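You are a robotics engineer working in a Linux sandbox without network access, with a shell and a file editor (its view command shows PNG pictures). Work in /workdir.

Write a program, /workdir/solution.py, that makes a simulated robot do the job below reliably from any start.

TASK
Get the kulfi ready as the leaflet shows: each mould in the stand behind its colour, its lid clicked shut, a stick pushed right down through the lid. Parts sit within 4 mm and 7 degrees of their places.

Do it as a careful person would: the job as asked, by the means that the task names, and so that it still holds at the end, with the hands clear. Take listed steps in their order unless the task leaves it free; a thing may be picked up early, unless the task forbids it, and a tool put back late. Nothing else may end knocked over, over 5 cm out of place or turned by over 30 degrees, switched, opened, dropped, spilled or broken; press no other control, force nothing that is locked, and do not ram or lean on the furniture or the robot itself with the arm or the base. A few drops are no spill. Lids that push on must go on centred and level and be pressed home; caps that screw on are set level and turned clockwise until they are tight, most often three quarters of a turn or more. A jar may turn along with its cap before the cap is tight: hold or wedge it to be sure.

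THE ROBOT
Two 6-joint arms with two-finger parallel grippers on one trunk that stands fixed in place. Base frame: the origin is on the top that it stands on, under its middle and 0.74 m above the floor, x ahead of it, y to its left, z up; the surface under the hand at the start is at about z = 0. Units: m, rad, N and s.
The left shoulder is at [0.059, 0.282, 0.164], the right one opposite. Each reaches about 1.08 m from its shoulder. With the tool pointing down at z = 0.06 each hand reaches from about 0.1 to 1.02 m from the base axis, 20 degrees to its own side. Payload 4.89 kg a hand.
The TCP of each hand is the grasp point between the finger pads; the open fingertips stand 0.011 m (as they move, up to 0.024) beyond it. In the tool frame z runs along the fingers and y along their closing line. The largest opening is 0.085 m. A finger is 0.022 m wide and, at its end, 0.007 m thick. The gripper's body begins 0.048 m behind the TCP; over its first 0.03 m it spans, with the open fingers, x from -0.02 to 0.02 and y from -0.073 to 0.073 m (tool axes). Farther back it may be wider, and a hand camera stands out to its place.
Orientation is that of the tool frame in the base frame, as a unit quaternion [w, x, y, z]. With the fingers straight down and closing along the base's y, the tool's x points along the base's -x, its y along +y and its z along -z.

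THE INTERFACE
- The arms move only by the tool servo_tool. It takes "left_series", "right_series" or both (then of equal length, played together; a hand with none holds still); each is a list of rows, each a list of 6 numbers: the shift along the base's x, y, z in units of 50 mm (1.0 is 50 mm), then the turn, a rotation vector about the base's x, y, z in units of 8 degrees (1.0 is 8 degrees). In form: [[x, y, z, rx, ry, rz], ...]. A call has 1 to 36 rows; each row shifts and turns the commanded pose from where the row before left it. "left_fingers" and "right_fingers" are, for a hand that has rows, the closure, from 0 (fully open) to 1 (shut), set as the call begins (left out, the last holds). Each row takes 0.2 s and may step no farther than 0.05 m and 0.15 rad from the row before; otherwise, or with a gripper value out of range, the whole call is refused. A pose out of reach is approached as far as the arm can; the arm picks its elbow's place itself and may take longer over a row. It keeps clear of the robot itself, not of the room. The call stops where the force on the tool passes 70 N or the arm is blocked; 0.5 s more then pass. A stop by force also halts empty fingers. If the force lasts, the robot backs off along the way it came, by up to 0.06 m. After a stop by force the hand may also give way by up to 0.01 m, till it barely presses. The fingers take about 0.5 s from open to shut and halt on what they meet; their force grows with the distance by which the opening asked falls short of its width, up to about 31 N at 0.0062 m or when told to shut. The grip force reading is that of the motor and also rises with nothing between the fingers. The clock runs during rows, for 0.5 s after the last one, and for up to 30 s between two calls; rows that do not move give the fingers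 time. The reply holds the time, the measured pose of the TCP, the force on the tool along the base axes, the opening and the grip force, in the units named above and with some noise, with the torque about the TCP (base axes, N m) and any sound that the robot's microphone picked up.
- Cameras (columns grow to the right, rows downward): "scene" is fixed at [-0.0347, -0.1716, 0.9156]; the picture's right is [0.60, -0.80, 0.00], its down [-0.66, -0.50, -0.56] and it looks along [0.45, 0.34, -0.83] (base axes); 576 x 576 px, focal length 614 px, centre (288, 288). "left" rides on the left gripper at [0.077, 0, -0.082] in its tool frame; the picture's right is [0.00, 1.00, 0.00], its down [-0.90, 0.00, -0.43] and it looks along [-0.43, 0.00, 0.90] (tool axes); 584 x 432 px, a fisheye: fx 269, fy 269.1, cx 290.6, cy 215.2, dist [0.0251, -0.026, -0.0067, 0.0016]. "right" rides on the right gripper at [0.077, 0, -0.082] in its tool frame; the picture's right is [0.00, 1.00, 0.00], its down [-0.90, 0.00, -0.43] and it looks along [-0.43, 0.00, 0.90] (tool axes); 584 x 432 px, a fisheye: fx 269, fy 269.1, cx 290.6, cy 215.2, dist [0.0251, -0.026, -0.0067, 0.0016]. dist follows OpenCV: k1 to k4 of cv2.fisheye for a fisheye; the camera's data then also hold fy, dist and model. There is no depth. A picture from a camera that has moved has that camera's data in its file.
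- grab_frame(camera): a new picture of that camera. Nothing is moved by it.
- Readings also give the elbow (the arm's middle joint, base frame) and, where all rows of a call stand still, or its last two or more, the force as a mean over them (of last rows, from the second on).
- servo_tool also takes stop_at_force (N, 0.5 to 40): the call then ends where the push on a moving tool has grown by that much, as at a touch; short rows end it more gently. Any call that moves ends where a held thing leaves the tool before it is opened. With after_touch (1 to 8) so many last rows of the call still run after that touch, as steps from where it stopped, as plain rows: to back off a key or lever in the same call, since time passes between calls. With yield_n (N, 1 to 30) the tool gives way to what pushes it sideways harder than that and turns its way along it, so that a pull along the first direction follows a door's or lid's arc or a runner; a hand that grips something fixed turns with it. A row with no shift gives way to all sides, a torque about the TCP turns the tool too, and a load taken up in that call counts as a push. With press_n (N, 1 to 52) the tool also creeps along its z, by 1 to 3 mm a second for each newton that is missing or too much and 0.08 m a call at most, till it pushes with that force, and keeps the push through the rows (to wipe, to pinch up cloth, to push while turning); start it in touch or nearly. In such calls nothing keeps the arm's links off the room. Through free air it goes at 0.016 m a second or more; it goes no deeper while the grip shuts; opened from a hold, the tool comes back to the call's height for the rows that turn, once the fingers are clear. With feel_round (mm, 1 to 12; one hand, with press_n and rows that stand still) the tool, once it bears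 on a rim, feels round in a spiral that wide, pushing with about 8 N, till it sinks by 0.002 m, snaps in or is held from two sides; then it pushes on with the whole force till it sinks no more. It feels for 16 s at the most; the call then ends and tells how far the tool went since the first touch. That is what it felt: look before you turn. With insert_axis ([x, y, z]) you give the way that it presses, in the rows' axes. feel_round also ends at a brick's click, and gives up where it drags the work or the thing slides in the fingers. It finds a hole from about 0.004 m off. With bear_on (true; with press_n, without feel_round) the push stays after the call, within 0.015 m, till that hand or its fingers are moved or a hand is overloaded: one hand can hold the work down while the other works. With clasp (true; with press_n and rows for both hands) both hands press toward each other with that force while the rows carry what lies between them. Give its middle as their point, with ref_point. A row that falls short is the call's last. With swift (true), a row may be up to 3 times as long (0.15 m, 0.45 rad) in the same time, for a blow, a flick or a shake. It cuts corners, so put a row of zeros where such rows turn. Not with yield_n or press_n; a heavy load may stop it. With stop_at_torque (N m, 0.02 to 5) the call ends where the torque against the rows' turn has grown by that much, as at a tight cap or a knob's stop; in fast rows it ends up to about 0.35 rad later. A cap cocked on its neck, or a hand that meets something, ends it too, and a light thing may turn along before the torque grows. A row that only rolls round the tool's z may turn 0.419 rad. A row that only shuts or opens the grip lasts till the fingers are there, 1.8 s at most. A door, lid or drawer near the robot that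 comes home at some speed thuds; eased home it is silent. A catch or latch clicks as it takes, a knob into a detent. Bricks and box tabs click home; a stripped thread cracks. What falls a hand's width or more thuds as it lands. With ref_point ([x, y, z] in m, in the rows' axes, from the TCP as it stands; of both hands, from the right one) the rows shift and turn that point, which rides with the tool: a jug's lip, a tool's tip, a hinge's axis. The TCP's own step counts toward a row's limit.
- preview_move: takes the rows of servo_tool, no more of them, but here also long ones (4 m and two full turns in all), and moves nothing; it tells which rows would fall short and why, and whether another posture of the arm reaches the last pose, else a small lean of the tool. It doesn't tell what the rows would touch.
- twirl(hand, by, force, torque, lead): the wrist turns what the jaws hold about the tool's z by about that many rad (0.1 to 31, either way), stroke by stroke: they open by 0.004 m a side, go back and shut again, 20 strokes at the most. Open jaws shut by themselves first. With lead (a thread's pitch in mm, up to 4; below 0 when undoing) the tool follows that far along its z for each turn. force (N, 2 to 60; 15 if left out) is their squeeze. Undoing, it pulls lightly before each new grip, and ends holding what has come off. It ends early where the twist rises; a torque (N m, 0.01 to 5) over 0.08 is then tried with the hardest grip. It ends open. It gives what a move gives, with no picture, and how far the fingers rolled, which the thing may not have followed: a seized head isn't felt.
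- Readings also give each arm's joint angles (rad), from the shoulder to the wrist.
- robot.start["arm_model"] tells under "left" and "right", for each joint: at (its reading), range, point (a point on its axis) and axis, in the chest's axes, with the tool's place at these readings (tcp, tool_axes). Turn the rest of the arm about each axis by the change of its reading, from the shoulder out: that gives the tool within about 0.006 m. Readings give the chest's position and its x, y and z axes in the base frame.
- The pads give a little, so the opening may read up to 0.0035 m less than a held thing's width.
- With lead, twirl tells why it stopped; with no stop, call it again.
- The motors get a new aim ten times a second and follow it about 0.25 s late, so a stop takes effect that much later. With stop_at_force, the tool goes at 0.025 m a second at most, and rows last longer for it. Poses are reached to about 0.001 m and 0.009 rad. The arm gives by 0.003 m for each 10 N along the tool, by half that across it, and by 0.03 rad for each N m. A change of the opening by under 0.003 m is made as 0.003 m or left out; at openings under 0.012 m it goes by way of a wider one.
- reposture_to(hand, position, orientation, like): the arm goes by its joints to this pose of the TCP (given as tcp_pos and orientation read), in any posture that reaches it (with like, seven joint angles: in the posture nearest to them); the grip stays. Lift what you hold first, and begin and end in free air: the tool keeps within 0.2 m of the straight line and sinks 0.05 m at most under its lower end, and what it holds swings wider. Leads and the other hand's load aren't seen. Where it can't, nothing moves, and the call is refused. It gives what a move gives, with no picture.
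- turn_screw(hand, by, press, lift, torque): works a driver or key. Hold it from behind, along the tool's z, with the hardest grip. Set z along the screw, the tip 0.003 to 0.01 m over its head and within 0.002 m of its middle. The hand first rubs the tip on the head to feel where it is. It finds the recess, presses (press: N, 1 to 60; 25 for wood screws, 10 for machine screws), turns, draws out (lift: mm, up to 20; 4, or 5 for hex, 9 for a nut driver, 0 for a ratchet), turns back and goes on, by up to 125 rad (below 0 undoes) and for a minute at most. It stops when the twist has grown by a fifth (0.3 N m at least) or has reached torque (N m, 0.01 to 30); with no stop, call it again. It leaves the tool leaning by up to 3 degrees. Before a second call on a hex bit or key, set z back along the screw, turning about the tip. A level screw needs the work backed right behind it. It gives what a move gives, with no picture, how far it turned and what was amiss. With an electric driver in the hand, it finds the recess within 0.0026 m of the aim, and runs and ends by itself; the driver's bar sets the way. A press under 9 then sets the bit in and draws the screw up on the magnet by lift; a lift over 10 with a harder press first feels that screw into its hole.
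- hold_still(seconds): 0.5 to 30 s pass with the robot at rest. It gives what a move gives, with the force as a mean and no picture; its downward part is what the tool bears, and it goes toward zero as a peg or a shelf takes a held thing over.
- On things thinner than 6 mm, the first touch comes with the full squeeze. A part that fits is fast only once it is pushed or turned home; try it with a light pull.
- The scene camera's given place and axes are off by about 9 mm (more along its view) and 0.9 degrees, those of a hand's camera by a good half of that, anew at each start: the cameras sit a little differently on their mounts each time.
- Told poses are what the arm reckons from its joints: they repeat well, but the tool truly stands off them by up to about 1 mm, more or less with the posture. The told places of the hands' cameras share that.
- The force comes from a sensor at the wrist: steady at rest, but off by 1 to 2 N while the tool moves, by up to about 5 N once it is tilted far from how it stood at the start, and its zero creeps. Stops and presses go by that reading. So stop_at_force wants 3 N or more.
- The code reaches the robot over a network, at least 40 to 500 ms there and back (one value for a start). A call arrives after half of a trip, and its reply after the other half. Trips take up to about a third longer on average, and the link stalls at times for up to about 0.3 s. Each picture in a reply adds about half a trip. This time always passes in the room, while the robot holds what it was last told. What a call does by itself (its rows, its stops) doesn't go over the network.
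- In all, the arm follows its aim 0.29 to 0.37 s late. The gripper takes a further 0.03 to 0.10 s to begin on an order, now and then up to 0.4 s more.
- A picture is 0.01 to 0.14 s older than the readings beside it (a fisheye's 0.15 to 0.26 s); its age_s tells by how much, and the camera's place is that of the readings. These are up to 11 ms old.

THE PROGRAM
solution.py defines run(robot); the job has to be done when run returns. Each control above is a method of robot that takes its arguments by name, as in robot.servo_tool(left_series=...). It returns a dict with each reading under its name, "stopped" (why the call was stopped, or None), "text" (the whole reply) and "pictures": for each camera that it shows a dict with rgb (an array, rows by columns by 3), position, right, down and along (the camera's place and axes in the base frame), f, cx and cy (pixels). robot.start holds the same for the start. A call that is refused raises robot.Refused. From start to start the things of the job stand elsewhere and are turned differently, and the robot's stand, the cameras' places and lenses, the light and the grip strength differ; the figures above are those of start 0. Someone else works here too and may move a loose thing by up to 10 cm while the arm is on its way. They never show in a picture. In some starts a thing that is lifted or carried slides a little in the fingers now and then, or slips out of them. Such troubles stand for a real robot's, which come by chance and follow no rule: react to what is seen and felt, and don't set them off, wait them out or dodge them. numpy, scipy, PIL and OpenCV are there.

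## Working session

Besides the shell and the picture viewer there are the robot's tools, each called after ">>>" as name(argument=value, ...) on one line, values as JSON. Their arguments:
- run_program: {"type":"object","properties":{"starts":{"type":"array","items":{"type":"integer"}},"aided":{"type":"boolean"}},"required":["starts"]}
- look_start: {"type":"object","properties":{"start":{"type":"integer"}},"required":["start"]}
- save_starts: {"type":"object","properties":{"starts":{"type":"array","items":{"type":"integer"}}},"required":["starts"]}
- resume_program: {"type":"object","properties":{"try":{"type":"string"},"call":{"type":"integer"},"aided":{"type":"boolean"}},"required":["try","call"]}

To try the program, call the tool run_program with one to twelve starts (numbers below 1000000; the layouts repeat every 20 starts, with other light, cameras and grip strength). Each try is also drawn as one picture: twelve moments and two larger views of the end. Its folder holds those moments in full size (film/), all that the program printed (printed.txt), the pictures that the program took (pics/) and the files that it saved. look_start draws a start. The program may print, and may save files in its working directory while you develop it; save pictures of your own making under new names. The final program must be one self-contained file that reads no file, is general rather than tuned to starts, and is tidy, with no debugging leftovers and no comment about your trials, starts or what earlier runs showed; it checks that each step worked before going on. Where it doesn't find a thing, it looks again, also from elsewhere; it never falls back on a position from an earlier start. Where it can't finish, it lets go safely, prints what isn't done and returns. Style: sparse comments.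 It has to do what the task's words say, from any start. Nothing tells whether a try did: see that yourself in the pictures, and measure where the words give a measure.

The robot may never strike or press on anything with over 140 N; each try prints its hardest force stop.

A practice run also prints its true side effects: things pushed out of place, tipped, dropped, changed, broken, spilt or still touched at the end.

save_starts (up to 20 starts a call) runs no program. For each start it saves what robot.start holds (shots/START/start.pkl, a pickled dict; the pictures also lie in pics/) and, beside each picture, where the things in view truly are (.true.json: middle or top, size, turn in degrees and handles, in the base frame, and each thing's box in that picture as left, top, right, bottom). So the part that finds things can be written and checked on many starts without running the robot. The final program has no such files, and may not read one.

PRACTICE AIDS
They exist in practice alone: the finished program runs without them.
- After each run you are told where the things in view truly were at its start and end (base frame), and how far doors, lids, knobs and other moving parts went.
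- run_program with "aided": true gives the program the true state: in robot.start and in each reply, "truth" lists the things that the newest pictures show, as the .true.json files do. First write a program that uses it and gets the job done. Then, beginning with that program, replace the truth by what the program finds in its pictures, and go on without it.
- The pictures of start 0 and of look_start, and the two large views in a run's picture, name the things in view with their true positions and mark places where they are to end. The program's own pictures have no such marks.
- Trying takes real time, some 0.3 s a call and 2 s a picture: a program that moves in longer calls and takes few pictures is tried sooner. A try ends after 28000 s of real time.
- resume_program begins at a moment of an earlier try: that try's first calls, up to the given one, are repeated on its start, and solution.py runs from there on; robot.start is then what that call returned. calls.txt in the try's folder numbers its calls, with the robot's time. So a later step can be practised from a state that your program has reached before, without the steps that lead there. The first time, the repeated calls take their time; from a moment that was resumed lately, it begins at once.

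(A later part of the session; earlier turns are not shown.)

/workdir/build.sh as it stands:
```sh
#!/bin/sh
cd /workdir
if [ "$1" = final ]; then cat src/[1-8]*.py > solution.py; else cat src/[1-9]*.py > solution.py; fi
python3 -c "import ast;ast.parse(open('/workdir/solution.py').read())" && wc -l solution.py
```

```bash
cd /workdir && cat src/20_vision.py | sed -n 300,560p; ls runs | tail -20; cat dev/ln.sh dev/tr.sh dev/lib.py
```

```text
def stand_edges(empty):
    """Points and outward normals, on the plate, of the labels' borders and of the empty holes."""
    points, normals = [], []
    for x in COLUMNS:
        for sign in (1, -1):
            for share in np.linspace(-0.92, 0.92, 12):
                points.append([x + share * LABEL_HALF[0], LABEL_ROW + sign * LABEL_HALF[1]])
                normals.append([0, sign])
            for share in np.linspace(-0.8, 0.8, 6):
                points.append([x + sign * LABEL_HALF[0], LABEL_ROW + share * LABEL_HALF[1]])
                normals.append([sign, 0])
    for centre in empty:
        for normal in heading(np.linspace(0, 2 * np.pi, 24, endpoint=False))[:, :2]:
            points.append(centre + HOLE_RADIUS * normal)
            normals.append(normal)
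    return np.array(points), np.array(normals)


def fit_stand(view, stand, filled=(), spread=0.004):
    """Refits the stand; its score tells how clearly its labels and empty holes show where they should."""
    empty = [(x, y) for (kind, x), (row, y) in product(zip(stand.colours, COLUMNS), enumerate(ROWS))
             if (kind, row) not in filled]
    points, normals = stand_edges(empty)
    labels = len(COLUMNS) * 36

    def score(poses, reach):
        uv = view.project(on_plate(poses, points))
        along = view.project(on_plate(poses, points + 0.001 * normals[:, ::-1] * [-1, 1])) - uv
        across = unit(along)[..., ::-1] * [1, -1]
        free = view.pixels(view.free, uv)
        return weighted(view.step(uv, across, reach), free) * ramp(free.mean(1), 0.1, 0.25)

    scale = np.array([spread, spread, spread * 8])
    pose = maximise(lambda p: score(p, 3.0), stand.pose, scale, 5)
    pose = maximise(lambda p: score(p, 1.0), pose, scale / 5, 6)
    inside = view.project(on_plate(pose[None], (points - 0.002 * normals)[:labels]))[0].reshape(3, -1, 2)
    free = view.pixels(view.free, inside)
    painted = np.array([view.pixels(view.tint(kind), uv) for kind, uv in zip(stand.colours, inside)])
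    paint = weighted(painted.ravel(), free.ravel()) if free.sum() > 12 else 0.6
    return Stand(pose, stand.colours, float(score(pose[None], 1.5)[0] * ramp(paint, 0.2, 0.6)))


# ---------------------------------------------------------------- lids, moulds and sticks

def ring_mean(image, inner, outer):
    radius = np.hypot(*np.mgrid[-int(outer):int(outer) + 1, -int(outer):int(outer) + 1])
    kernel = ((radius >= inner) & (radius <= outer)).astype(np.float32)
    return cv2.filter2D(image, -1, kernel / kernel.sum())


def peaks(score, size, least):
    i, j = np.nonzero((score == ndimage.maximum_filter(score, size)) & (score > least))
    order = np.argsort(-score[i, j])
    return i[order], j[order]


def dark_spots(view, area, z, ring):
    """Points at that height where the view shows a dark spot in an even white ring (in mm)."""
    points = grid(*area, 0.001, z)
    uv = view.project(points)
    white = view.pixels(view.rgb, uv).min(-1)
    disc = ring_mean(white, 7, ring)
    rough = np.sqrt(np.maximum(ring_mean(white * white, 7, ring) - disc * disc, 0))
    score = (disc - ring_mean(white, 0, 2) - rough) / (disc + 0.1)
    score *= ring_mean(view.pixels(view.tint("lid") * view.free, uv), 7, ring) > 0.6
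    return points[peaks(score, 25, 0.1)][:14]


def find_level_lids(view):
    lids = [fit([view], Part("lid", top), level(0.001)) for top in dark_spots(view, WORK_AREA, LID_Z, 19)]
    return strongest([lid for lid in lids if lid.score > 0.6], 0.035, 12)


def lid_hole(view, top):
    """The middle of the dark hole of a level lid, at the height of its top; None where it doesn't show."""
    centre = top - UP * LID_HOLE_DEPTH
    for _ in range(4):
        points = grid(centre - 0.009, centre + 0.009, 0.00025, centre[2])
        uv = view.project(points)
        grey = view.pixels(view.rgb, uv).mean(-1)
        radius = np.linalg.norm(points - centre, axis=-1)
        white, dark = np.percentile(grey[radius > 0.0065], 30), grey[radius < 0.005].min()
        if dark > 0.7 * white or view.pixels(view.free, uv).min() < 0.5:
            return None
        weights = np.maximum(0.55 * white + 0.45 * dark - grey, 0) * (radius < 0.006)
        centre = np.tensordot(weights, points, 2) / weights.sum()
    return centre + UP * LID_HOLE_DEPTH if apart(centre, top) < 0.005 else None


def calibrate(views, lids):
    """The error of the camera's mount and the lids' places, from their holes seen out of several poses."""
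    tops, sightings = np.array([lid.top for lid in lids]), []
    for view in views:
        for lid in find_level_lids(view):
            gaps = np.linalg.norm(tops - lid.top, axis=1)
            hole = lid_hole(view, lid.top)
            if gaps.min() < 0.03 and hole is not None:
                sightings.append((view, gaps.argmin(), view.project(hole - UP * LID_HOLE_DEPTH)))

    def residuals(x):
        for view in views:
            view.aim(x[:6])
        holes = np.c_[x[6:].reshape(-1, 2), tops[:, 2] - LID_HOLE_DEPTH]
        misses = [view.project(holes[k]) - uv for view, k, uv in sightings]
        return np.concatenate([*misses, x[:3] * 10, x[3:6] * 5, x[6:] - tops[:, :2].ravel()])

    x = np.r_[np.zeros(6), tops[:, :2].ravel()]
    for loss, scale in (("soft_l1", 1.0), ("cauchy", 0.4)):
        x = least_squares(residuals, x, loss=loss, f_scale=scale, x_scale=0.001).x
    good = np.linalg.norm(residuals(x)[:2 * len(sightings)].reshape(-1, 2), axis=1) < 0.8
    support = [sum(ok for ok, s in zip(good, sightings) if s[0] is view) for view in views]
    return x[:6], support


def rim_middle(view, top):
    """The exact middle of a mould's rim, seen from straight above, by where its colour ends."""
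    outward = heading(np.linspace(0, 2 * np.pi, 72, endpoint=False))
    steps = np.linspace(-0.002, 0.002, 41)
    for _ in range(2):
        uv = view.project(top + outward[:, None] * (MOULD.top_radius + steps[:, None]))
        falls = -np.gradient(np.ptp(view.pixels(view.rgb, uv), axis=-1), axis=1)
        edges = weighted(steps, np.maximum(falls - 0.5 * falls.max(1, keepdims=True), 0))
        shown = view.pixels(view.free, uv).min(1)
        shift = least_squares(lambda x: shown * (outward[:, :2] @ x[:2] + x[2] - 1000 * edges), np.zeros(3),
                              loss="cauchy", f_scale=0.25).x
        top = top + at_height(shift, 0.0) / 1000
    return top


def directions(tilts, step):
    return np.array([tipped(tilt, bearing) for tilt in tilts for bearing in
                     np.linspace(0, 2 * np.pi, 1 + int(360 / step * np.sin(np.radians(tilt))), endpoint=False)])


def best_of(views, kind, tops, axes):
    """The best few of many rough poses."""
    if not len(tops):
        return []
    scores = np.concatenate([rate(views, kind, tops[k:k + 4000], axes[k:k + 4000], 3.5, 16)
                             for k in range(0, len(tops), 4000)])
    order = [k for k in np.argsort(-scores)[:3000] if scores[k] > 0.6 * SURE[kind]]
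    return strongest([Part(kind, tops[k], axes[k], scores[k]) for k in order], 0.025, 24, 0.03)


def rough_moulds(views, kind, area):
    middles = np.concatenate([grid(*area, 0.006, z).reshape(-1, 3) for z in (0.023, 0.044, 0.064)])
    tints = [view.sample(cv2.blur(np.maximum(view.tint(kind), 1 - view.free), (11, 11)), middles) for view in views]
    shown = sum(view.sample(view.free * view.tint(kind), middles) for view in views)
    middles = middles[(np.min(tints, 0) > 0.6) & (shown > 0.6 * min(len(views), 2))][:1200]
    axes = directions((0, 50, 85, 180), 15)
    tops = middles[:, None] + axes * MOULD.length / 2
    return best_of(views, kind, tops.reshape(-1, 3), np.tile(axes, (len(middles), 1)))


def rough_lids(views, area):
    holes = np.array([view.meet(spot - view.eye, z) for view in views for spot in dark_spots(view, area, 0.02, 10)
                      for z in np.arange(0.002, 0.062, 0.005)]).reshape(-1, 1, 3)
    axes = directions((0, 20, 40, 60, 80), 25)
    axes = np.r_[axes, -axes]
    return best_of(views, "lid", (holes + axes * LID_HOLE_DEPTH).reshape(-1, 3), np.tile(axes, (len(holes), 1)))


def stick_lines(view, area):
    """Lines, on the board's level, along which the view shows something like a stick."""
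    points = grid(*area, 0.0015, BOARD_Z)
    bearings = np.radians(np.arange(0, 180, 4))
    scores = []
    for x, y, _ in heading(bearings):
        line, free = streak(view, points, np.array([x, y, 0.0]))
        kernel = np.zeros((49, 49), np.float32)
        cv2.line(kernel, *(tuple(int(round(16 * (24 + s * 24 * c))) for c in (y, x)) for s in (1, -1)), 1.0, shift=4)
        scores.append(cv2.filter2D((line * free).astype(np.float32), -1, kernel / kernel.sum()))
    scores = np.array(scores)
    i, j = (index[:25] for index in peaks(scores.max(0), 15, 0.22))
    return points[i, j], heading(bearings[scores[:, i, j].argmax(0)])


def rough_sticks(views, area):
    """Sticks where the planes meet in which two views see a line."""
    tops, axes = [], []
    for (a, (points, lines)), (b, others) in combinations([(view, stick_lines(view, area)) for view in views], 2):
        normals = unit(np.cross(others[0] - b.eye, others[1]))
        for point, line in zip(points, lines):
            crossings = unit(np.cross(normals, np.cross(point - a.eye, line)))
            depths = normals @ (b.eye - a.eye) / (normals @ (point - a.eye) + 1e-9)
            for axis, middle in zip(crossings * np.copysign(1, crossings[:, 2:]), a.eye + np.outer(depths, point - a.eye)):
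                if -0.01 < middle[2] < 0.16:
                    tops += [middle + axis * shift for shift in np.arange(0.025, 0.09, 0.01)]
                    axes += [axis] * (len(tops) - len(axes))
    return best_of(views, "stick", np.array(tops), np.array(axes))


def find_standing_sticks(views, area):
    points = grid(*area, 0.002, BOARD_Z + STICK.length)
    score = rate(views, "stick", points.reshape(-1, 3), UP).reshape(points.shape[:2])
    sticks = [fit(views, Part("stick", top), level(0.001)) for top in points[peaks(score, 11, 0.2)][:10]]
    return strongest([stick for stick in sticks if stick.score > SURE["stick"]], 0.02, 10)


def find_standing_moulds(view):
    points = grid(*WORK_AREA, 0.003, BOARD_Z + MOULD.length)
    moulds = []
    for kind in COLOURS:
        tops = points[ring_mean(view.sample(view.tint(kind) * view.free, points), 0, 6) > 0.45]
        rough = best_of([view], kind, tops, np.tile(UP, (len(tops), 1)))
        moulds += strongest([fit([view], part, level(0.002)) for part in rough[:6]], 0.03, len(ROWS))
    return [mould for mould in moulds if mould.score > SURE[mould.kind]]


def settled(views, part):
    """The part exactly level on the table, a board or the plate, where the pictures allow that."""
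    if part.kind == "stick" or 10 < part.tilt < 170:
        return part
    floor = min((0.0, BOARD_Z, PLATE_Z), key=lambda z: abs(z + part.shape.length / 2 - part.middle[2]))
    flat = fit(views, resting(part.kind, at_height(part.middle, floor), UP * np.sign(part.axis[2])), level(0.001))
    return flat if flat.score > part.score - 0.04 else part


def find_parts(views, area, kind, expected, possible):
    """The loose parts of one kind in any pose; expected ones are tried as well."""
    if kind in COLOURS:
        rough = rough_moulds(views, kind, area)[:12]
        rough += [part.flipped() for part in rough[:6]]
    elif kind == "lid":
        rough = rough_lids(views, area)
    else:
        rough, expected = rough_sticks(views, area), expected + find_standing_sticks(views, area)
    level_ones = [fit(views, part, level(0.002)) for part in expected if part.is_level]
    others = [fit_freely(views, part, 0.003) for part in rough + [part for part in expected if not part.is_level]]
    found = []
    for part in sorted(level_ones + others, key=lambda p: -p.score - 0.08 * p.is_level):
        if (min(part.score, seen_in(views, part)) > part.sure
                and possible(part) and all(other.distance(part.middle) > 0 for other in found)):
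            found.append(part if part.is_level else settled(views, part))
            views = [view.without([part]) for view in views]
    return found


def stick_end(view, stick):
    """The direction from the camera to the foot of a stick in the hand; None if unseen."""
    step = 0.00025
    drops = np.arange(0.055, 0.16, step)[:, None]
    side = unit(np.cross(stick.top - view.eye, stick.axis))
    slants = np.linspace(-0.03, 0.03, 13)[:, None, None]
    lines = stick.top - drops * stick.axis + side * slants * (drops - 0.012)
    yellow = view.rgb[..., 0] - view.rgb[..., 2]
    flanks = np.minimum(*(view.sample(yellow, lines + sign * 0.006 * side) for sign in (1, -1)))
    ridges = view.sample(yellow, lines) - np.maximum(flanks, 0)
    ridge = ridges[ridges[:, :160].mean(1).argmax()]
    bright = np.median(ridge[:120])
    if bright < 0.04:
        return None
    end = np.cumsum(ridge - 0.5 * bright).argmax()
    start = max(end - 60, 0)
    end = start + np.cumsum(ridge[start:end + 40] - 0.5 * np.median(ridge[start:end + 1])).argmax()
    return unit(stick.top - drops[end] * stick.axis - view.eye)
012_start43
012_start48
013_start40
013_start41
013_start43
013_start52
014_start1
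015_start1
015_start3
016_start10
016_start21
016_start23
016_start32
016_start34
016_start7
017_start1
018_start60
018_start62
018_start65
018_start67
#!/bin/sh
# ln.sh run from to [width]
sed -n "$2,$3p" /workdir/runs/$1/log.txt | sed 's/stopped in row \([0-9]*\) (left hand): the force on the tool changed.*as muc.\?/TOUCH\1/; s/stop_at_force/F/; s/^ *//; s/lean-\?0,-\?0 //g; s/ s0.00//g; s/bamboo //g; s/ middle//g; s/held None//' | cut -c1-${4:-200}
#!/bin/sh
# tr.sh run : log round troubles, without plain moves
python3 - "$@" <<'P'
import sys,re
L=open('/workdir/runs/%s/log.txt'%sys.argv[1]).read().split('\n')
w=int(sys.argv[2]) if len(sys.argv)>2 else 200
blocks=[];cur=[]
for i,l in enumerate(L):
    if l.startswith('== ADV'): blocks.append(cur);cur=[]
    cur.append((i+1,l))
blocks.append(cur)
for b in blocks:
    t='\n'.join(l for _,l in b)
    if re.search(r'!!|>> survey.*\n(.*\n)*.*find_parts|put_down|has_slid .*-> True|Traceback',t):
        for i,l in b:
            l=l.strip()
            if l.startswith('#') and not re.search(r'stopped|thud|snap|press_n',l): continue
            if re.match(r'preview|survey  ->|find_parts  -> \[\]|fit_stand|!! |>> back_off|>> fetch|>> pick|stick_end|>> check_slots|text',l): continue
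            l=re.sub(r'stopped in row (\d+) \(left hand\): the force on the tool changed.*as muc.?',r'TOUCH\1',l)
            for a,c in (('stop_at_force','F'),(' s0.00',''),('bamboo ',''),('held None',''),('mould lid','lid'),(' mould',''),('stopped in row','STOP'),(' (left hand): the held thing left the tool',' LOST')): l=l.replace(a,c)
            l=re.sub(r'lean-?0,-?0 ','',l)
            if l.startswith('LOOK'): l=l.split(' | ')[0]
            print(i,l[:w])
P
import glob,sys,pickle,time
sys.path.insert(0,'/workdir/dev')
from mont import mont
for f in sorted(glob.glob('/workdir/src/[1-8]*.py')): exec(compile(open(f).read(),f,'exec'))
np.set_printoptions(precision=2,suppress=True,linewidth=200)
def mkview(d,mount=np.zeros(6),gain=np.ones(3),gap=None):
    return View(d['pictures']['left'],mount,gain,Pose(d['tcp'],d['R']),gap if gap is not None else d.get('w',0.085))
def bgr(v,s=1): return cv2.resize((np.clip(v.rgb,0,1)*255).astype(np.uint8)[:,:,::-1],None,fx=s,fy=s,interpolation=cv2.INTER_CUBIC)
def dots(im,uv,s=1,c=(0,255,255),r=1):
    for p in uv.reshape(-1,2): cv2.circle(im,tuple(int(round(((x+0.5)*s-0.5)*8)) for x in p),r*8,c,-1,cv2.LINE_AA,3)
def draw(im,v,part,s=1,c=(0,255,255)):
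    uv,n,o,i=outline(v,part.shape,part.top[None],part.axis[None]); dots(im,uv[(o+i)>0],s,c)
def load(run):
    return pickle.load(open(glob.glob('/workdir/runs/%s/shots.pkl'%run)[0],'rb'))
def view(S,k,mount=None,gain=None):
    d=S[k]; pic=dict(d['pic']); pic['rgb']=cv2.imdecode(np.frombuffer(pic.pop('png'),np.uint8),1)
    v=View(pic,S[-1]['mount'] if mount is None else mount,S[-1]['gain'] if gain is None else gain,Pose(d['tcp'],d['R']),d['w']); v.n=k
    v.held=d['held'] and Part(*d['held']); v.truth=d['truth']; return v
def tile(v,im=None,s=2,box=(170,410,130,390)):
    im=bgr(v,s) if im is None else im
    im=im[int(box[2]*s):int(box[3]*s),int(box[0]*s):int(box[1]*s)].copy(); cv2.putText(im,'V%d'%v.n,(5,20),0,0.7,(0,255,255),2); return im
```

```bash
cd /workdir && rm -f dev/extra.py && ./build.sh final && cp -r src dev/src_v4
```

```text
1700 solution.py
```

>>> run_program(starts=[102,105])

```text
start 102: the program ran to its end; ended at 724 s after 486 calls; force stops 0; side effects: none; picture: runs/019_start102/film.png
truly, at the start (base frame, m): kulfi stand middle [0.347, 0.198, 0.022], turned -91.0 degrees; green mould middle [0.403, 0.467, 0.046], turned -88.0 degrees; bamboo stick middle [0.427, 0.029, 0.064], turned -90.0 degrees; green mould middle [0.291, 0.54, 0.046], turned -88.0 degrees; bamboo stick middle [0.427, -0.007, 0.064], turned -90.0 degrees; orange mould middle [0.296, 0.388, 0.046], turned -88.0 degrees; bamboo stick middle [0.427, -0.043, 0.064], turned -90.0 degrees; orange mould middle [0.401, 0.543, 0.046], turned -88.0 degrees; bamboo stick middle [0.427, -0.079, 0.064], turned -90.0 degrees; pink mould middle [0.293, 0.464, 0.046], turned -88.0 degrees; bamboo stick middle [0.427, -0.115, 0.064], turned -90.0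 degrees; pink mould middle [0.406, 0.391, 0.046], turned -88.0 degrees; bamboo stick middle [0.427, -0.151, 0.064], turned -90.0 degrees; mould lid middle [0.259, 0.019, 0.016], turned 90.0 degrees; mould lid middle [0.259, -0.061, 0.016], turned 90.0 degrees; mould lid middle [0.259, -0.141, 0.016], turned 90.0 degrees
truly, at the end (base frame, m): kulfi stand middle [0.347, 0.198, 0.022], turned -91.0 degrees; green mould middle [0.392, 0.271, 0.045], turned -83.0 degrees; bamboo stick middle [0.391, 0.197, 0.083], turned -150.0 degrees; green mould middle [0.32, 0.273, 0.045], turned -88.0 degrees; bamboo stick middle [0.32, 0.197, 0.083], turned -150.0 degrees; orange mould middle [0.392, 0.197, 0.045], turned -89.0 degrees; bamboo stick middle [0.393, 0.271, 0.083], turned -150.0 degrees; orange mould middle [0.32, 0.198, 0.045], turned -89.0 degrees; bamboo stick middle [0.321, 0.273, 0.083], turned -150.0 degrees; pink mould middle [0.319, 0.122, 0.045], turned -84.0 degrees; bamboo stick middle [0.391, 0.121, 0.083], turned -150.0 degrees; pink mould middle [0.39, 0.122, 0.045], turned -88.0 degrees; bamboo stick middle [0.319, 0.122, 0.083], turned -90.0 degrees; mould lid middle [0.32, 0.198, 0.079], turned 75.0 degrees; mould lid middle [0.32, 0.273, 0.079], turned 90.0 degrees; mould lid middle [0.319, 0.122, 0.079], turned 90.0 degrees
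all six are ready

start 105: the program ran to its end; ended at 692 s after 546 calls; force stops 0; side effects: none; picture: runs/019_start105/film.png
truly, at the start (base frame, m): kulfi stand middle [0.269, 0.163, 0.022], turned -89.0 degrees; green mould middle [0.343, 0.422, 0.046], turned -90.0 degrees; bamboo stick middle [0.377, -0.021, 0.064], turned -90.0 degrees; green mould middle [0.233, 0.499, 0.046], turned -90.0 degrees; bamboo stick middle [0.377, -0.057, 0.064], turned -90.0 degrees; orange mould middle [0.233, 0.347, 0.046], turned -90.0 degrees; bamboo stick middle [0.377, -0.093, 0.064], turned -90.0 degrees; orange mould middle [0.343, 0.498, 0.046], turned -90.0 degrees; bamboo stick middle [0.377, -0.129, 0.064], turned -90.0 degrees; pink mould middle [0.233, 0.423, 0.046], turned -90.0 degrees; bamboo stick middle [0.377, -0.165, 0.064], turned -90.0 degrees; pink mould middle [0.338, 0.334, 0.046], turned -160.0 degrees; bamboo stick middle [0.377, -0.201, 0.064], turned -90.0 degrees; mould lid middle [0.209, -0.031, 0.016], turned 90.0 degrees; mould lid middle [0.209, -0.111, 0.016], turned 90.0 degrees; mould lid middle [0.209, -0.191, 0.016], turned 90.0 degrees
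truly, at the end (base frame, m): kulfi stand middle [0.269, 0.164, 0.022], turned -89.0 degrees; green mould middle [0.313, 0.238, 0.045], turned -90.0 degrees; bamboo stick middle [0.313, 0.164, 0.083], turned -150.0 degrees; green mould middle [0.241, 0.239, 0.045], turned -90.0 degrees; bamboo stick middle [0.241, 0.164, 0.083], turned -151.0 degrees; orange mould middle [0.314, 0.164, 0.045], turned -90.0 degrees; bamboo stick middle [0.314, 0.239, 0.083], turned -149.0 degrees; orange mould middle [0.241, 0.164, 0.045], turned -90.0 degrees; bamboo stick middle [0.24, 0.239, 0.083], turned -150.0 degrees; pink mould middle [0.313, 0.09, 0.045], turned -94.0 degrees; bamboo stick middle [0.314, 0.09, 0.083], turned -146.0 degrees; pink mould middle [0.243, 0.089, 0.045], turned -132.0 degrees; bamboo stick middle [0.244, 0.089, 0.083], turned -90.0 degrees; mould lid middle [0.241, 0.164, 0.079], turned 90.0 degrees; mould lid middle [0.241, 0.239, 0.079], turned 90.0 degrees; mould lid middle [0.243, 0.089, 0.079], turned 120.0 degrees
setback: the pink isn't where it was
all six are ready
```

View /workdir/runs/019_start105/film.png

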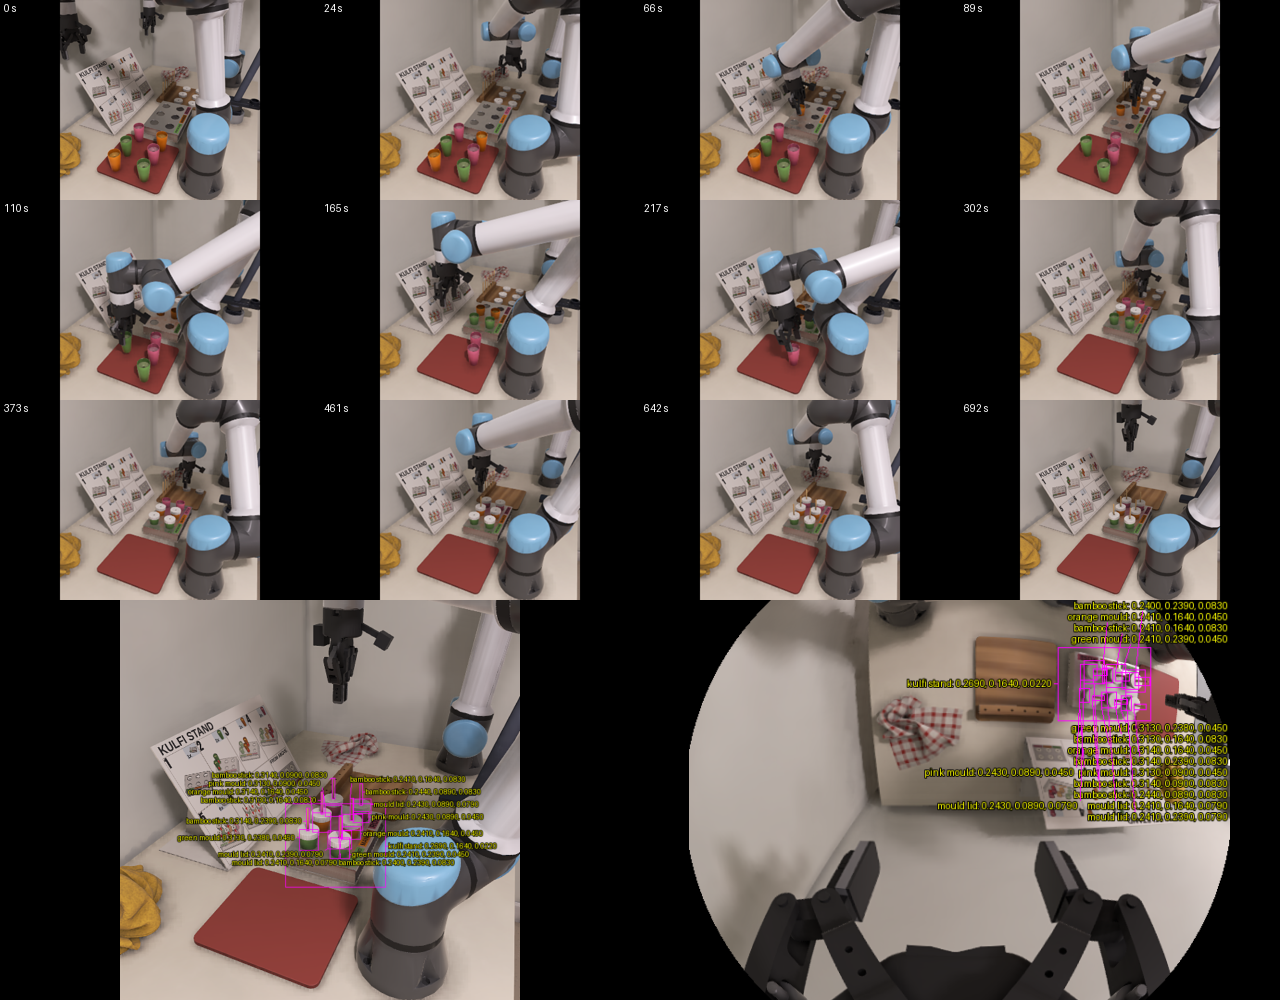

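```bash
cd /workdir && dev/ln.sh 018_start67 440 575 190 | grep -v "^preview" | head -150
```

```text
#356 t524 rows20  -> (293.0 -241.6 61.9) w67.9 g0 F[0.3, 0.2, 0.3]  
LOOK V65 P[(293.0 -241.6 61.9) tw-0]  mould lid [0.259, -0.241, 0.016] t0 z[0.009, 0.022] | stick [0.427, -0.251, 0.064] t0 z[0.009, 0.119]
fit [[V65], lid[(258.8 -241.4 22.0) L s0.77]] -> lid[(258.7 -241.6 22.0) L s0.83] 
#359 t526 rows5  -> (258.9 -242.4 54.0) w67.9 g0 F[0.3, 0.1, 0.0]  
#360 t528 rows6 {'F': 5} -> (259.2 -241.3 31.8) w67.9 g0 F[0.3, 0.0, 0.3]  
LOOK V66 P[(259.2 -241.3 31.8) tw-0]  mould lid [0.259, -0.241, 0.016] t0 z[0.009, 0.022] | stick [0.427, -0.251, 0.064] t0 z[0.009, 0.119]
fit [[V65, V66], lid[(258.7 -241.6 22.0) L s0.83]] -> lid[(258.5 -241.6 22.0) L s0.79] 
#362 t530 rows2  -> (258.7 -241.7 32.1) w48.0 g36 F[0.5, -0.1, 0.4]  
#363 t531 rows4  -> (258.5 -241.5 52.0) w48.0 g36 F[0.1, 0.0, -0.1]  
plan_placing [[pink, 0]] -> [P[(482.8 143.7 130.1) tw0], P[(428.9 143.7 95.1) tw-0]] 
#366 t536 rows20  -> (483.5 143.7 130.8) w48.0 g36 F[0.2, 0.0, 0.3]  
LOOK V67 P[(483.5 143.7 130.8) tw-0] held lid[(0.2 0.0 10.1) t180/0] mould lid [0.484, 0.144, 0.114] t0 z[0.107, 0.121] | pink mould [0.43, 0.144, 0.045] t0 z[0.008, 0.082]
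>> set_lid [[pink, 0], V67, P[(428.9 143.7 95.1) tw-0]] call 367
lid_has_slid [V67] -> False 
fit [[V67], pink[(428.7 143.7 82.0) L]] -> pink[(430.0 144.2 82.0) L s0.62] 
rim_middle [V67, (430.0 144.2 82.0)] -> (429.2 144.4 82.0) 
#369 t538 rows6  -> (429.7 143.7 110.2) w48.0 g35 F[0.0, -0.1, 0.1]  
#370 t541 rows10 {'F': 3} -> (429.5 143.7 99.5) w48.0 g36 F[0.3, -0.3, 0.4]  
#371 t542 rows4 {'F': 6} -> (430.3 143.7 96.4) w48.0 g35 F[0.5, 0.0, 1.3] TOUCH3 
#372 t544 rows4  -> (430.0 144.3 95.1) w48.0 g36 F[-4.5, 1.2, 20.7]  snap
#373 t545 rows1  -> (430.0 144.2 95.2) w48.0 g36 F[0.7, 0.0, 0.5]  
#374 t546 rows2  -> (430.0 144.2 95.1) w62.0 g0 F[0.6, 0.1, 0.0]  
#375 t548 rows4  -> (429.8 144.1 130.0) w62.0 g0 F[0.6, 0.1, -0.2]  
== ADVANCE call 375 ('pink', 1) 333331  [12, 12, 12, 12, 12]
>> fetch [lid] call 375
plan_grasp [lid[(378.0 -136.2 21.6) L s0.85]] -> G[P[(378.0 -136.2 31.5) tw0] lean0 d6 gap68] 
>> pick [G[P[(378.0 -136.2 31.5) tw0] lean0 d6 gap68], []] call 376
#378 t552 rows17  -> (413.6 -138.4 70.5) w67.9 g0 F[-1.9, 0.3, 21.5]  
!! pick the arm fell short
!! fetch the arm fell short
!!! the arm fell short
>> back_off [] call 378
#379 t554 rows2  -> (414.1 -138.4 70.9) w82.2 g0 F[0.4, 0.2, 3.5]  
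#380 t556 rows4  -> (412.5 -136.7 112.1) w82.2 g0 F[0.6, 0.0, 0.0]  
>> survey [(412.5 -136.7 112.1)] call 380
#382 t560 rows19  -> (412.5 -136.7 199.3) w82.2 g0 F[0.5, -0.2, -0.4]  
LOOK V68 P[(412.5 -136.7 199.3) tw-90]  stick [0.426, -0.142, 0.064] t2 z[0.009, 0.119] | stick [0.429, -0.109, 0.064] t4 z[0.009, 0.119]
#385 t565 rows17  -> (413.0 -136.2 199.5) w82.2 g0 F[0.3, 0.1, -0.3]  
LOOK V69 P[(413.0 -136.2 199.5) tw-0]  stick [0.426, -0.142, 0.064] t2 z[0.009, 0.119] | stick [0.429, -0.109, 0.064] t4 z[0.009, 0.119]
#388 t569 rows17  -> (412.9 -136.2 199.4) w82.2 g0 F[0.5, 0.2, -0.2]  
LOOK V70 P[(412.9 -136.2 199.4) tw90]  stick [0.426, -0.142, 0.064] t2 z[0.009, 0.119] | stick [0.429, -0.109, 0.064] t4 z[0.009, 0.119]
find_parts  -> [lid[(378.2 -136.0 21.6) L s0.84]] 7.0s
find_parts  -> [stick[(431.7 -182.9 125.2) t3/-26 s0.73], stick[(431.7 -68.5 127.4) t1/18 s0.73], stick[(425.3 -141.7 119.0) L s0.64], stick[(427.3 -216.3 119.0) L s0.59], stick[(427.7 -252.
survey  -> [V68, V69, V70] 12.7s
== ADVANCE call 389 ('pink', 1) 333331  [12, 12, 12, 11, 12]
>> fetch [lid] call 389
plan_grasp [lid[(378.2 -136.0 21.6) L s0.84]] -> G[P[(378.2 -136.0 31.5) tw0] lean0 d6 gap68] 
>> pick [G[P[(378.2 -136.0 31.5) tw0] lean0 d6 gap68], []] call 390
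#392 t587 rows20  -> (413.8 -138.0 70.3) w67.9 g0 F[-1.6, 0.3, 21.7]  
!! pick the arm fell short
!! fetch the arm fell short
!!! the arm fell short
>> back_off [] call 392
#393 t589 rows2  -> (414.7 -137.8 71.0) w82.2 g0 F[0.0, -0.1, 3.2]  
#394 t591 rows4  -> (412.8 -137.3 111.7) w82.2 g0 F[0.2, 0.0, -0.1]  
>> survey [(412.8 -137.3 111.7)] call 394
#396 t596 rows19  -> (413.1 -136.6 199.3) w82.2 g0 F[0.6, 0.0, -0.1]  
LOOK V71 P[(413.1 -136.6 199.3) tw90]  stick [0.426, -0.142, 0.064] t2 z[0.009, 0.119] | stick [0.43, -0.109, 0.064] t5 z[0.009, 0.119]
#399 t600 rows17  -> (413.1 -136.6 199.8) w82.2 g0 F[0.2, 0.0, -0.2]  
LOOK V72 P[(413.1 -136.6 199.8) tw-0]  stick [0.426, -0.142, 0.064] t2 z[0.009, 0.119] | stick [0.43, -0.109, 0.064] t5 z[0.009, 0.119]
#402 t604 rows15  -> (413.1 -136.5 199.8) w82.2 g0 F[-0.1, -0.1, -0.1]  
LOOK V73 P[(413.1 -136.5 199.8) tw-90]  stick [0.426, -0.142, 0.064] t2 z[0.009, 0.119] | stick [0.43, -0.109, 0.064] t5 z[0.009, 0.119]
find_parts  -> [lid[(378.1 -136.0 21.6) L s0.84]] 7.2s
find_parts  -> [stick[(430.8 -69.7 119.0) L s0.67], stick[(425.6 -141.9 119.0) L s0.66], stick[(432.1 -183.1 125.6) t2/-24 s0.69], stick[(427.3 -216.2 119.0) L s0.58], stick[(434.0 -113.7 12
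survey  -> [V71, V72, V73] 12.9s
== ADVANCE call 403 ('pink', 1) 333331  [12, 12, 12, 10, 12]
>> fetch [lid] call 403
plan_grasp [lid[(378.1 -136.0 21.6) L s0.84]] -> G[P[(375.9 -133.8 33.6) lean-11,-11 tw-45] lean15 d6 gap59] 
>> pick [G[P[(375.9 -133.8 33.6) lean-11,-11 tw-45] lean15 d6 gap59], []] call 404
#406 t621 rows16  -> (407.7 -164.2 96.4) w59.2 g0 F[-0.7, 0.0, 0.3] stopped in row 15 (left hand): the force on the tool passed its limit  
!! pick stopped in row 15 (left hand): the force on the tool passed its limit at 70 N (the readings are from after the stop); the commanded pose is now the measured one
!! fetch stopped in row 15 (left hand): the force on the tool passed its limit at 70 N (the readings are from after the stop); the commanded pose is now the measured one
!!! stopped in row 15 (left hand): the force on the tool passed its limit at 70 N (the readings are from after the stop); the commanded pose is now the measured one
>> back_off [] call 406
#407 t622 rows2  -> (407.7 -164.2 96.5) w73.2 g0 F[-0.8, 0.2, 0.4]  
#408 t624 rows4  -> (407.6 -163.8 146.2) w73.2 g0 F[-0.3, 0.3, -0.1]  
>> survey [(407.6 -163.8 146.2)] call 408
#410 t627 rows14  -> (408.1 -164.8 200.5) w73.2 g0 F[0.2, 0.0, 0.1]  
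LOOK V74 P[(408.1 -164.8 200.5) tw-90]  stick [0.426, -0.181, 0.064] t3 z[0.009, 0.119] | stick [0.426, -0.145, 0.064] t3 z[0.009, 0.119]
#413 t632 rows17  -> (408.0 -164.7 200.2) w73.2 g0 F[0.1, 0.0, -0.1]  
LOOK V75 P[(408.0 -164.7 200.2) tw0]  stick [0.426, -0.181, 0.064] t3 z[0.009, 0.119] | stick [0.426, -0.145, 0.064] t3 z[0.009, 0.119]
#416 t636 rows15  -> (408.0 -164.7 200.1) w73.2 g0 F[0.3, 0.3, -0.3]  
LOOK V76 P[(408.0 -164.7 200.1) tw90]  stick [0.426, -0.181, 0.064] t3 z[0.009, 0.119] | stick [0.426, -0.145, 0.064] t3 z[0.009, 0.119]
find_parts  -> [lid[(378.0 -135.8 21.6) L s0.84]] 6.9s
find_parts  -> [stick[(422.3 -147.5 123.6) t4/-143 s0.74], stick[(425.8 -182.0 119.0) L s0.58], stick[(428.1 -253.8 119.0) L s0.48], stick[(426.1 -215.2 119.0) L s0.45], stick[(426.3 -113.2 
survey  -> [V74, V75, V76] 12.5s
== ADVANCE call 417 ('pink', 1) 333331  [12, 12, 12, 9, 12]
>> fetch [lid] call 417
plan_grasp [lid[(378.0 -135.8 21.6) L s0.84]] -> G[P[(373.7 -140.1 34.1) lean21,-21 tw45] lean30 d6 gap59] 
>> pick [G[P[(373.7 -140.1 34.1) lean21,-21 tw45] lean30 d6 gap59], []] call 418
#420 t653 rows18  -> (410.6 -110.0 100.8) w60.5 g0 F[-0.2, 4.5, 3.0] stopped in row 18 (left hand): the force on the tool passed its limit  
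!! pick stopped in row 18 (left hand): the force on the tool passed its limit at 78 N (the readings are from after the stop); the commanded pose is now the measured one
!! fetch stopped in row 18 (left hand): the force on the tool passed its limit at 78 N (the readings are from after the stop); the commanded pose is now the measured one
!!! stopped in row 18 (left hand): the force on the tool passed its limit at 78 N (the readings are from after the stop); the commanded pose is now the measured one
>> back_off [] call 420
#421 t655 rows2  -> (410.3 -108.8 100.6) w74.7 g0 F[0.0, 2.2, -1.7]  
#422 t657 rows4  -> (411.6 -110.4 150.2) w74.7 g0 F[0.1, 1.4, -1.7]  
>> survey [(411.6 -110.4 150.2)] call 422
#424 t660 rows15  -> (411.9 -110.9 200.5) w74.7 g0 F[0.4, -0.1, 0.2]  
LOOK V77 P[(411.9 -110.9 200.5) tw90]  stick [0.432, -0.114, 0.064] t3 z[0.009, 0.119] | stick [0.434, -0.077, 0.064] t3 z[0.009, 0.119]
#427 t665 rows17  -> (411.5 -110.6 199.6) w74.7 g0 F[0.5, 0.1, 0.3]  
LOOK V78 P[(411.5 -110.6 199.6) tw0]  stick [0.432, -0.114, 0.064] t3 z[0.009, 0.119] | stick [0.434, -0.077, 0.064] t3 z[0.009, 0.119]
#430 t669 rows17  -> (411.5 -110.6 199.7) w74.7 g0 F[0.3, 0.2, 0.2]  
LOOK V79 P[(411.5 -110.6 199.7) tw-90]  stick [0.432, -0.114, 0.064] t3 z[0.009, 0.119] | stick [0.434, -0.077, 0.064] t3 z[0.009, 0.119]
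find_parts  -> [lid[(381.2 -139.7 21.6) L s0.84]] 7.6s
find_parts  -> [stick[(435.4 -79.4 122.9) t2/-75 s0.77], stick[(432.0 -115.3 119.0) L s0.66], stick[(434.2 -152.1 123.6) t3/-35 s0.73], stick[(427.9 -221.2 119.0) L s0.58], stick[(433.9 -187
survey  -> [V77, V78, V79] 13.0s
== ADVANCE call 431 ('pink', 1) 333331  [12, 12, 12, 8, 12]
>> fetch [lid] call 431
plan_grasp [lid[(381.2 -139.7 21.6) L s0.84]] -> G[P[(381.2 -139.7 31.5) tw0] lean0 d6 gap68] 
>> pick [G[P[(381.2 -139.7 31.5) tw0] lean0 d6 gap68], []] call 432
#434 t687 rows20  -> (415.4 -139.4 61.6) w67.9 g0 F[0.3, 0.2, 0.2]  
LOOK V80 P[(415.4 -139.4 61.6) tw0]  stick [0.432, -0.15, 0.064] t4 z[0.009, 0.119] | stick [0.433, -0.114, 0.064] t4 z[0.009, 0.119]
fit [[V80], lid[(381.2 -139.7 21.6) L s0.84]] -> lid[(381.1 -139.8 21.6) L s0.84] 
#437 t690 rows9  -> (380.8 -139.4 53.6) w67.9 g0 F[0.1, 0.0, -0.1]  
#438 t692 rows6 {'F': 5} -> (381.1 -139.6 35.7) w67.9 g0 F[0.2, 0.7, 1.3] TOUCH6 
#439 t693 rows3  -> (381.3 -139.7 36.6) w67.9 g0 F[0.4, 0.2, 0.1]  
LOOK V81 P[(381.3 -139.7 36.6) tw0]  stick [0.432, -0.15, 0.064] t4 z[0.009, 0.119] | stick [0.433, -0.114, 0.064] t4 z[0.009, 0.119]
fit [[V80, V81], lid[(381.1 -139.8 21.6) L s0.84]] -> lid[(381.1 -139.9 21.6) L s0.81] 
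#441 t695 rows2  -> (381.3 -139.7 36.6) w48.0 g36 F[0.7, 0.2, -0.3]  
#442 t696 rows4  -> (381.0 -139.6 56.7) w48.0 g35 F[0.4, 0.1, -0.6]  
plan_placing [[pink, 1]] -> [P[(481.7 99.1 135.0) tw30], P[(434.8 72.0 100.0) tw30]] 
#445 t700 rows13  -> (481.2 99.9 184.6) w48.0 g36 F[0.4, -0.1, -0.5]  
!!! INJECT DROP lid lid[(481.1 99.8 169.6) t0/-156]
#446 t701 rows2  -> (481.5 99.2 134.4) w56.1 g0 F[0.1, 0.2, 0.1]  thud
#447 t702 rows2  -> (481.5 99.2 134.6) w0.0 g25 F[0.2, 0.1, -0.1]  
!!! injected drop of lid
>> back_off [] call 447
#448 t703 rows2  -> (481.5 99.2 134.6) w0.0 g26 F[0.2, 0.1, 0.1]  
#449 t705 rows2  -> (481.5 99.2 134.6) w13.9 g0 F[0.2, 0.1, 0.1]  
#450 t706 rows4  -> (481.5 99.1 185.3) w13.9 g0 F[0.2, 0.5, 0.1]  
>> survey [(481.5 99.1 185.3)] call 450
#452 t710 rows13  -> (481.4 99.1 199.4) w13.9 g0 F[0.2, 0.1, 0.2]  
LOOK V82 P[(481.4 99.1 199.4) tw90]  mould lid [0.43, 0.144, 0.079] t0 z[0.072, 0.085] | pink mould [0.436, 0.072, 0.045] t0 z[0.008, 0.082]
#455 t714 rows17  -> (481.6 99.0 199.4) w13.9 g0 F[-0.1, 0.2, -0.4]  
LOOK V83 P[(481.6 99.0 199.4) tw-0]  mould lid [0.43, 0.144, 0.079] t0 z[0.072, 0.085] | pink mould [0.436, 0.072, 0.045] t0 z[0.008, 0.082]
```

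```bash
cd /workdir && for r in runs/*/; do n=$(basename $r); if [ -f $r/log.txt ] && ! grep -q "INJECT" $r/log.txt; then c=$(grep -c "left the tool" $r/log.txt); echo -n "$n:$c "; fi; done; echo; grep -H "left the tool" runs/*/log.txt | grep -v "!!" | grep -v "^runs/018\|^runs/014" | cut -c1-170 | head -40
```

```text
004_start0:1 005_start1:0 005_start14:0 005_start15:0 005_start18:0 005_start4:0 005_start6:0 005_start7:0 005_start8:0 006_start0:0 007_start0:0 007_start2:0 007_start3:0 007_start5:2 008_start0:0 009_start10:0 009_start11:0 009_start12:0 009_start16:0 009_start3:0 009_start9:0 010_start21:2 010_start23:0 010_start24:0 010_start26:0 010_start28:0 010_start32:2 010_start33:0 010_start34:2 010_start37:2 010_start39:0 011_start0:0 012_start40:0 012_start43:0 012_start48:0 013_start40:0 013_start41:0 013_start43:0 013_start52:0 014_start1:0 015_start1:4 015_start3:2 016_start10:0 016_start21:2 016_start23:2 016_start32:0 016_start34:0 016_start7:0 017_start1:0 
runs/004_start0/log.txt:left go [0.3755 0.2728 0.18  ] -> [0.3723 0.2732 0.164 ] stopped in row 3 (left hand): the held thing left the tool; the commanded pose is now the
runs/007_start5/log.txt:      #442 t511 rows11 {'stop_at_force': 25} -> (235.2 249.9 130.6) w0.0 g34 F[0.3, -0.6, 0.3] stopped in row 11 (left hand): the held thing left 
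runs/010_start21/log.txt:      #151 t190 rows17  -> (289.9 466.1 167.7) w0.0 g27 F[0.1, -0.4, -0.5] stopped in row 5 (left hand): the held thing left the tool; the comman
runs/010_start32/log.txt:      #58 t77 rows15  -> (227.9 528.9 168.8) w0.0 g29 F[0.4, 0.9, 0.9] stopped in row 4 (left hand): the held thing left the tool; the comman 
runs/010_start34/log.txt:      #438 t505 rows6  -> (429.5 -113.4 146.6) w0.0 g31 F[0.3, -0.5, -0.7] stopped in row 6 (left hand): the held thing left the tool; the comman
runs/010_start37/log.txt:      #56 t92 rows15  -> (296.6 372.4 168.4) w0.0 g33 F[0.6, 0.0, 0.1] stopped in row 7 (left hand): the held thing left the tool; the comman thu
runs/015_start1/log.txt:      #507 t813 rows6  -> (428.2 -115.3 147.9) w0.0 g36 F[0.4, -0.2, 0.0] stopped in row 6 (left hand): the held thing left the tool; the comman 
runs/015_start3/log.txt:      #178 t164 rows17  -> (324.3 300.7 153.5) w0.0 g36 F[0.3, 0.7, -0.1] stopped in row 5 (left hand): the held thing left the tool; the comman 
runs/016_start21/log.txt:      #58 t86 rows18  -> (335.7 297.5 188.4) w0.0 g30 F[1.4, -0.1, 0.4] stopped in row 11 (left hand): the held thing left the tool; the comma th
runs/016_start23/log.txt:      #179 t169 rows17  -> (335.4 247.8 152.2) w0.0 g26 F[1.1, 0.8, 1.2] stopped in row 7 (left hand): the held thing left the tool; the comman 
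```

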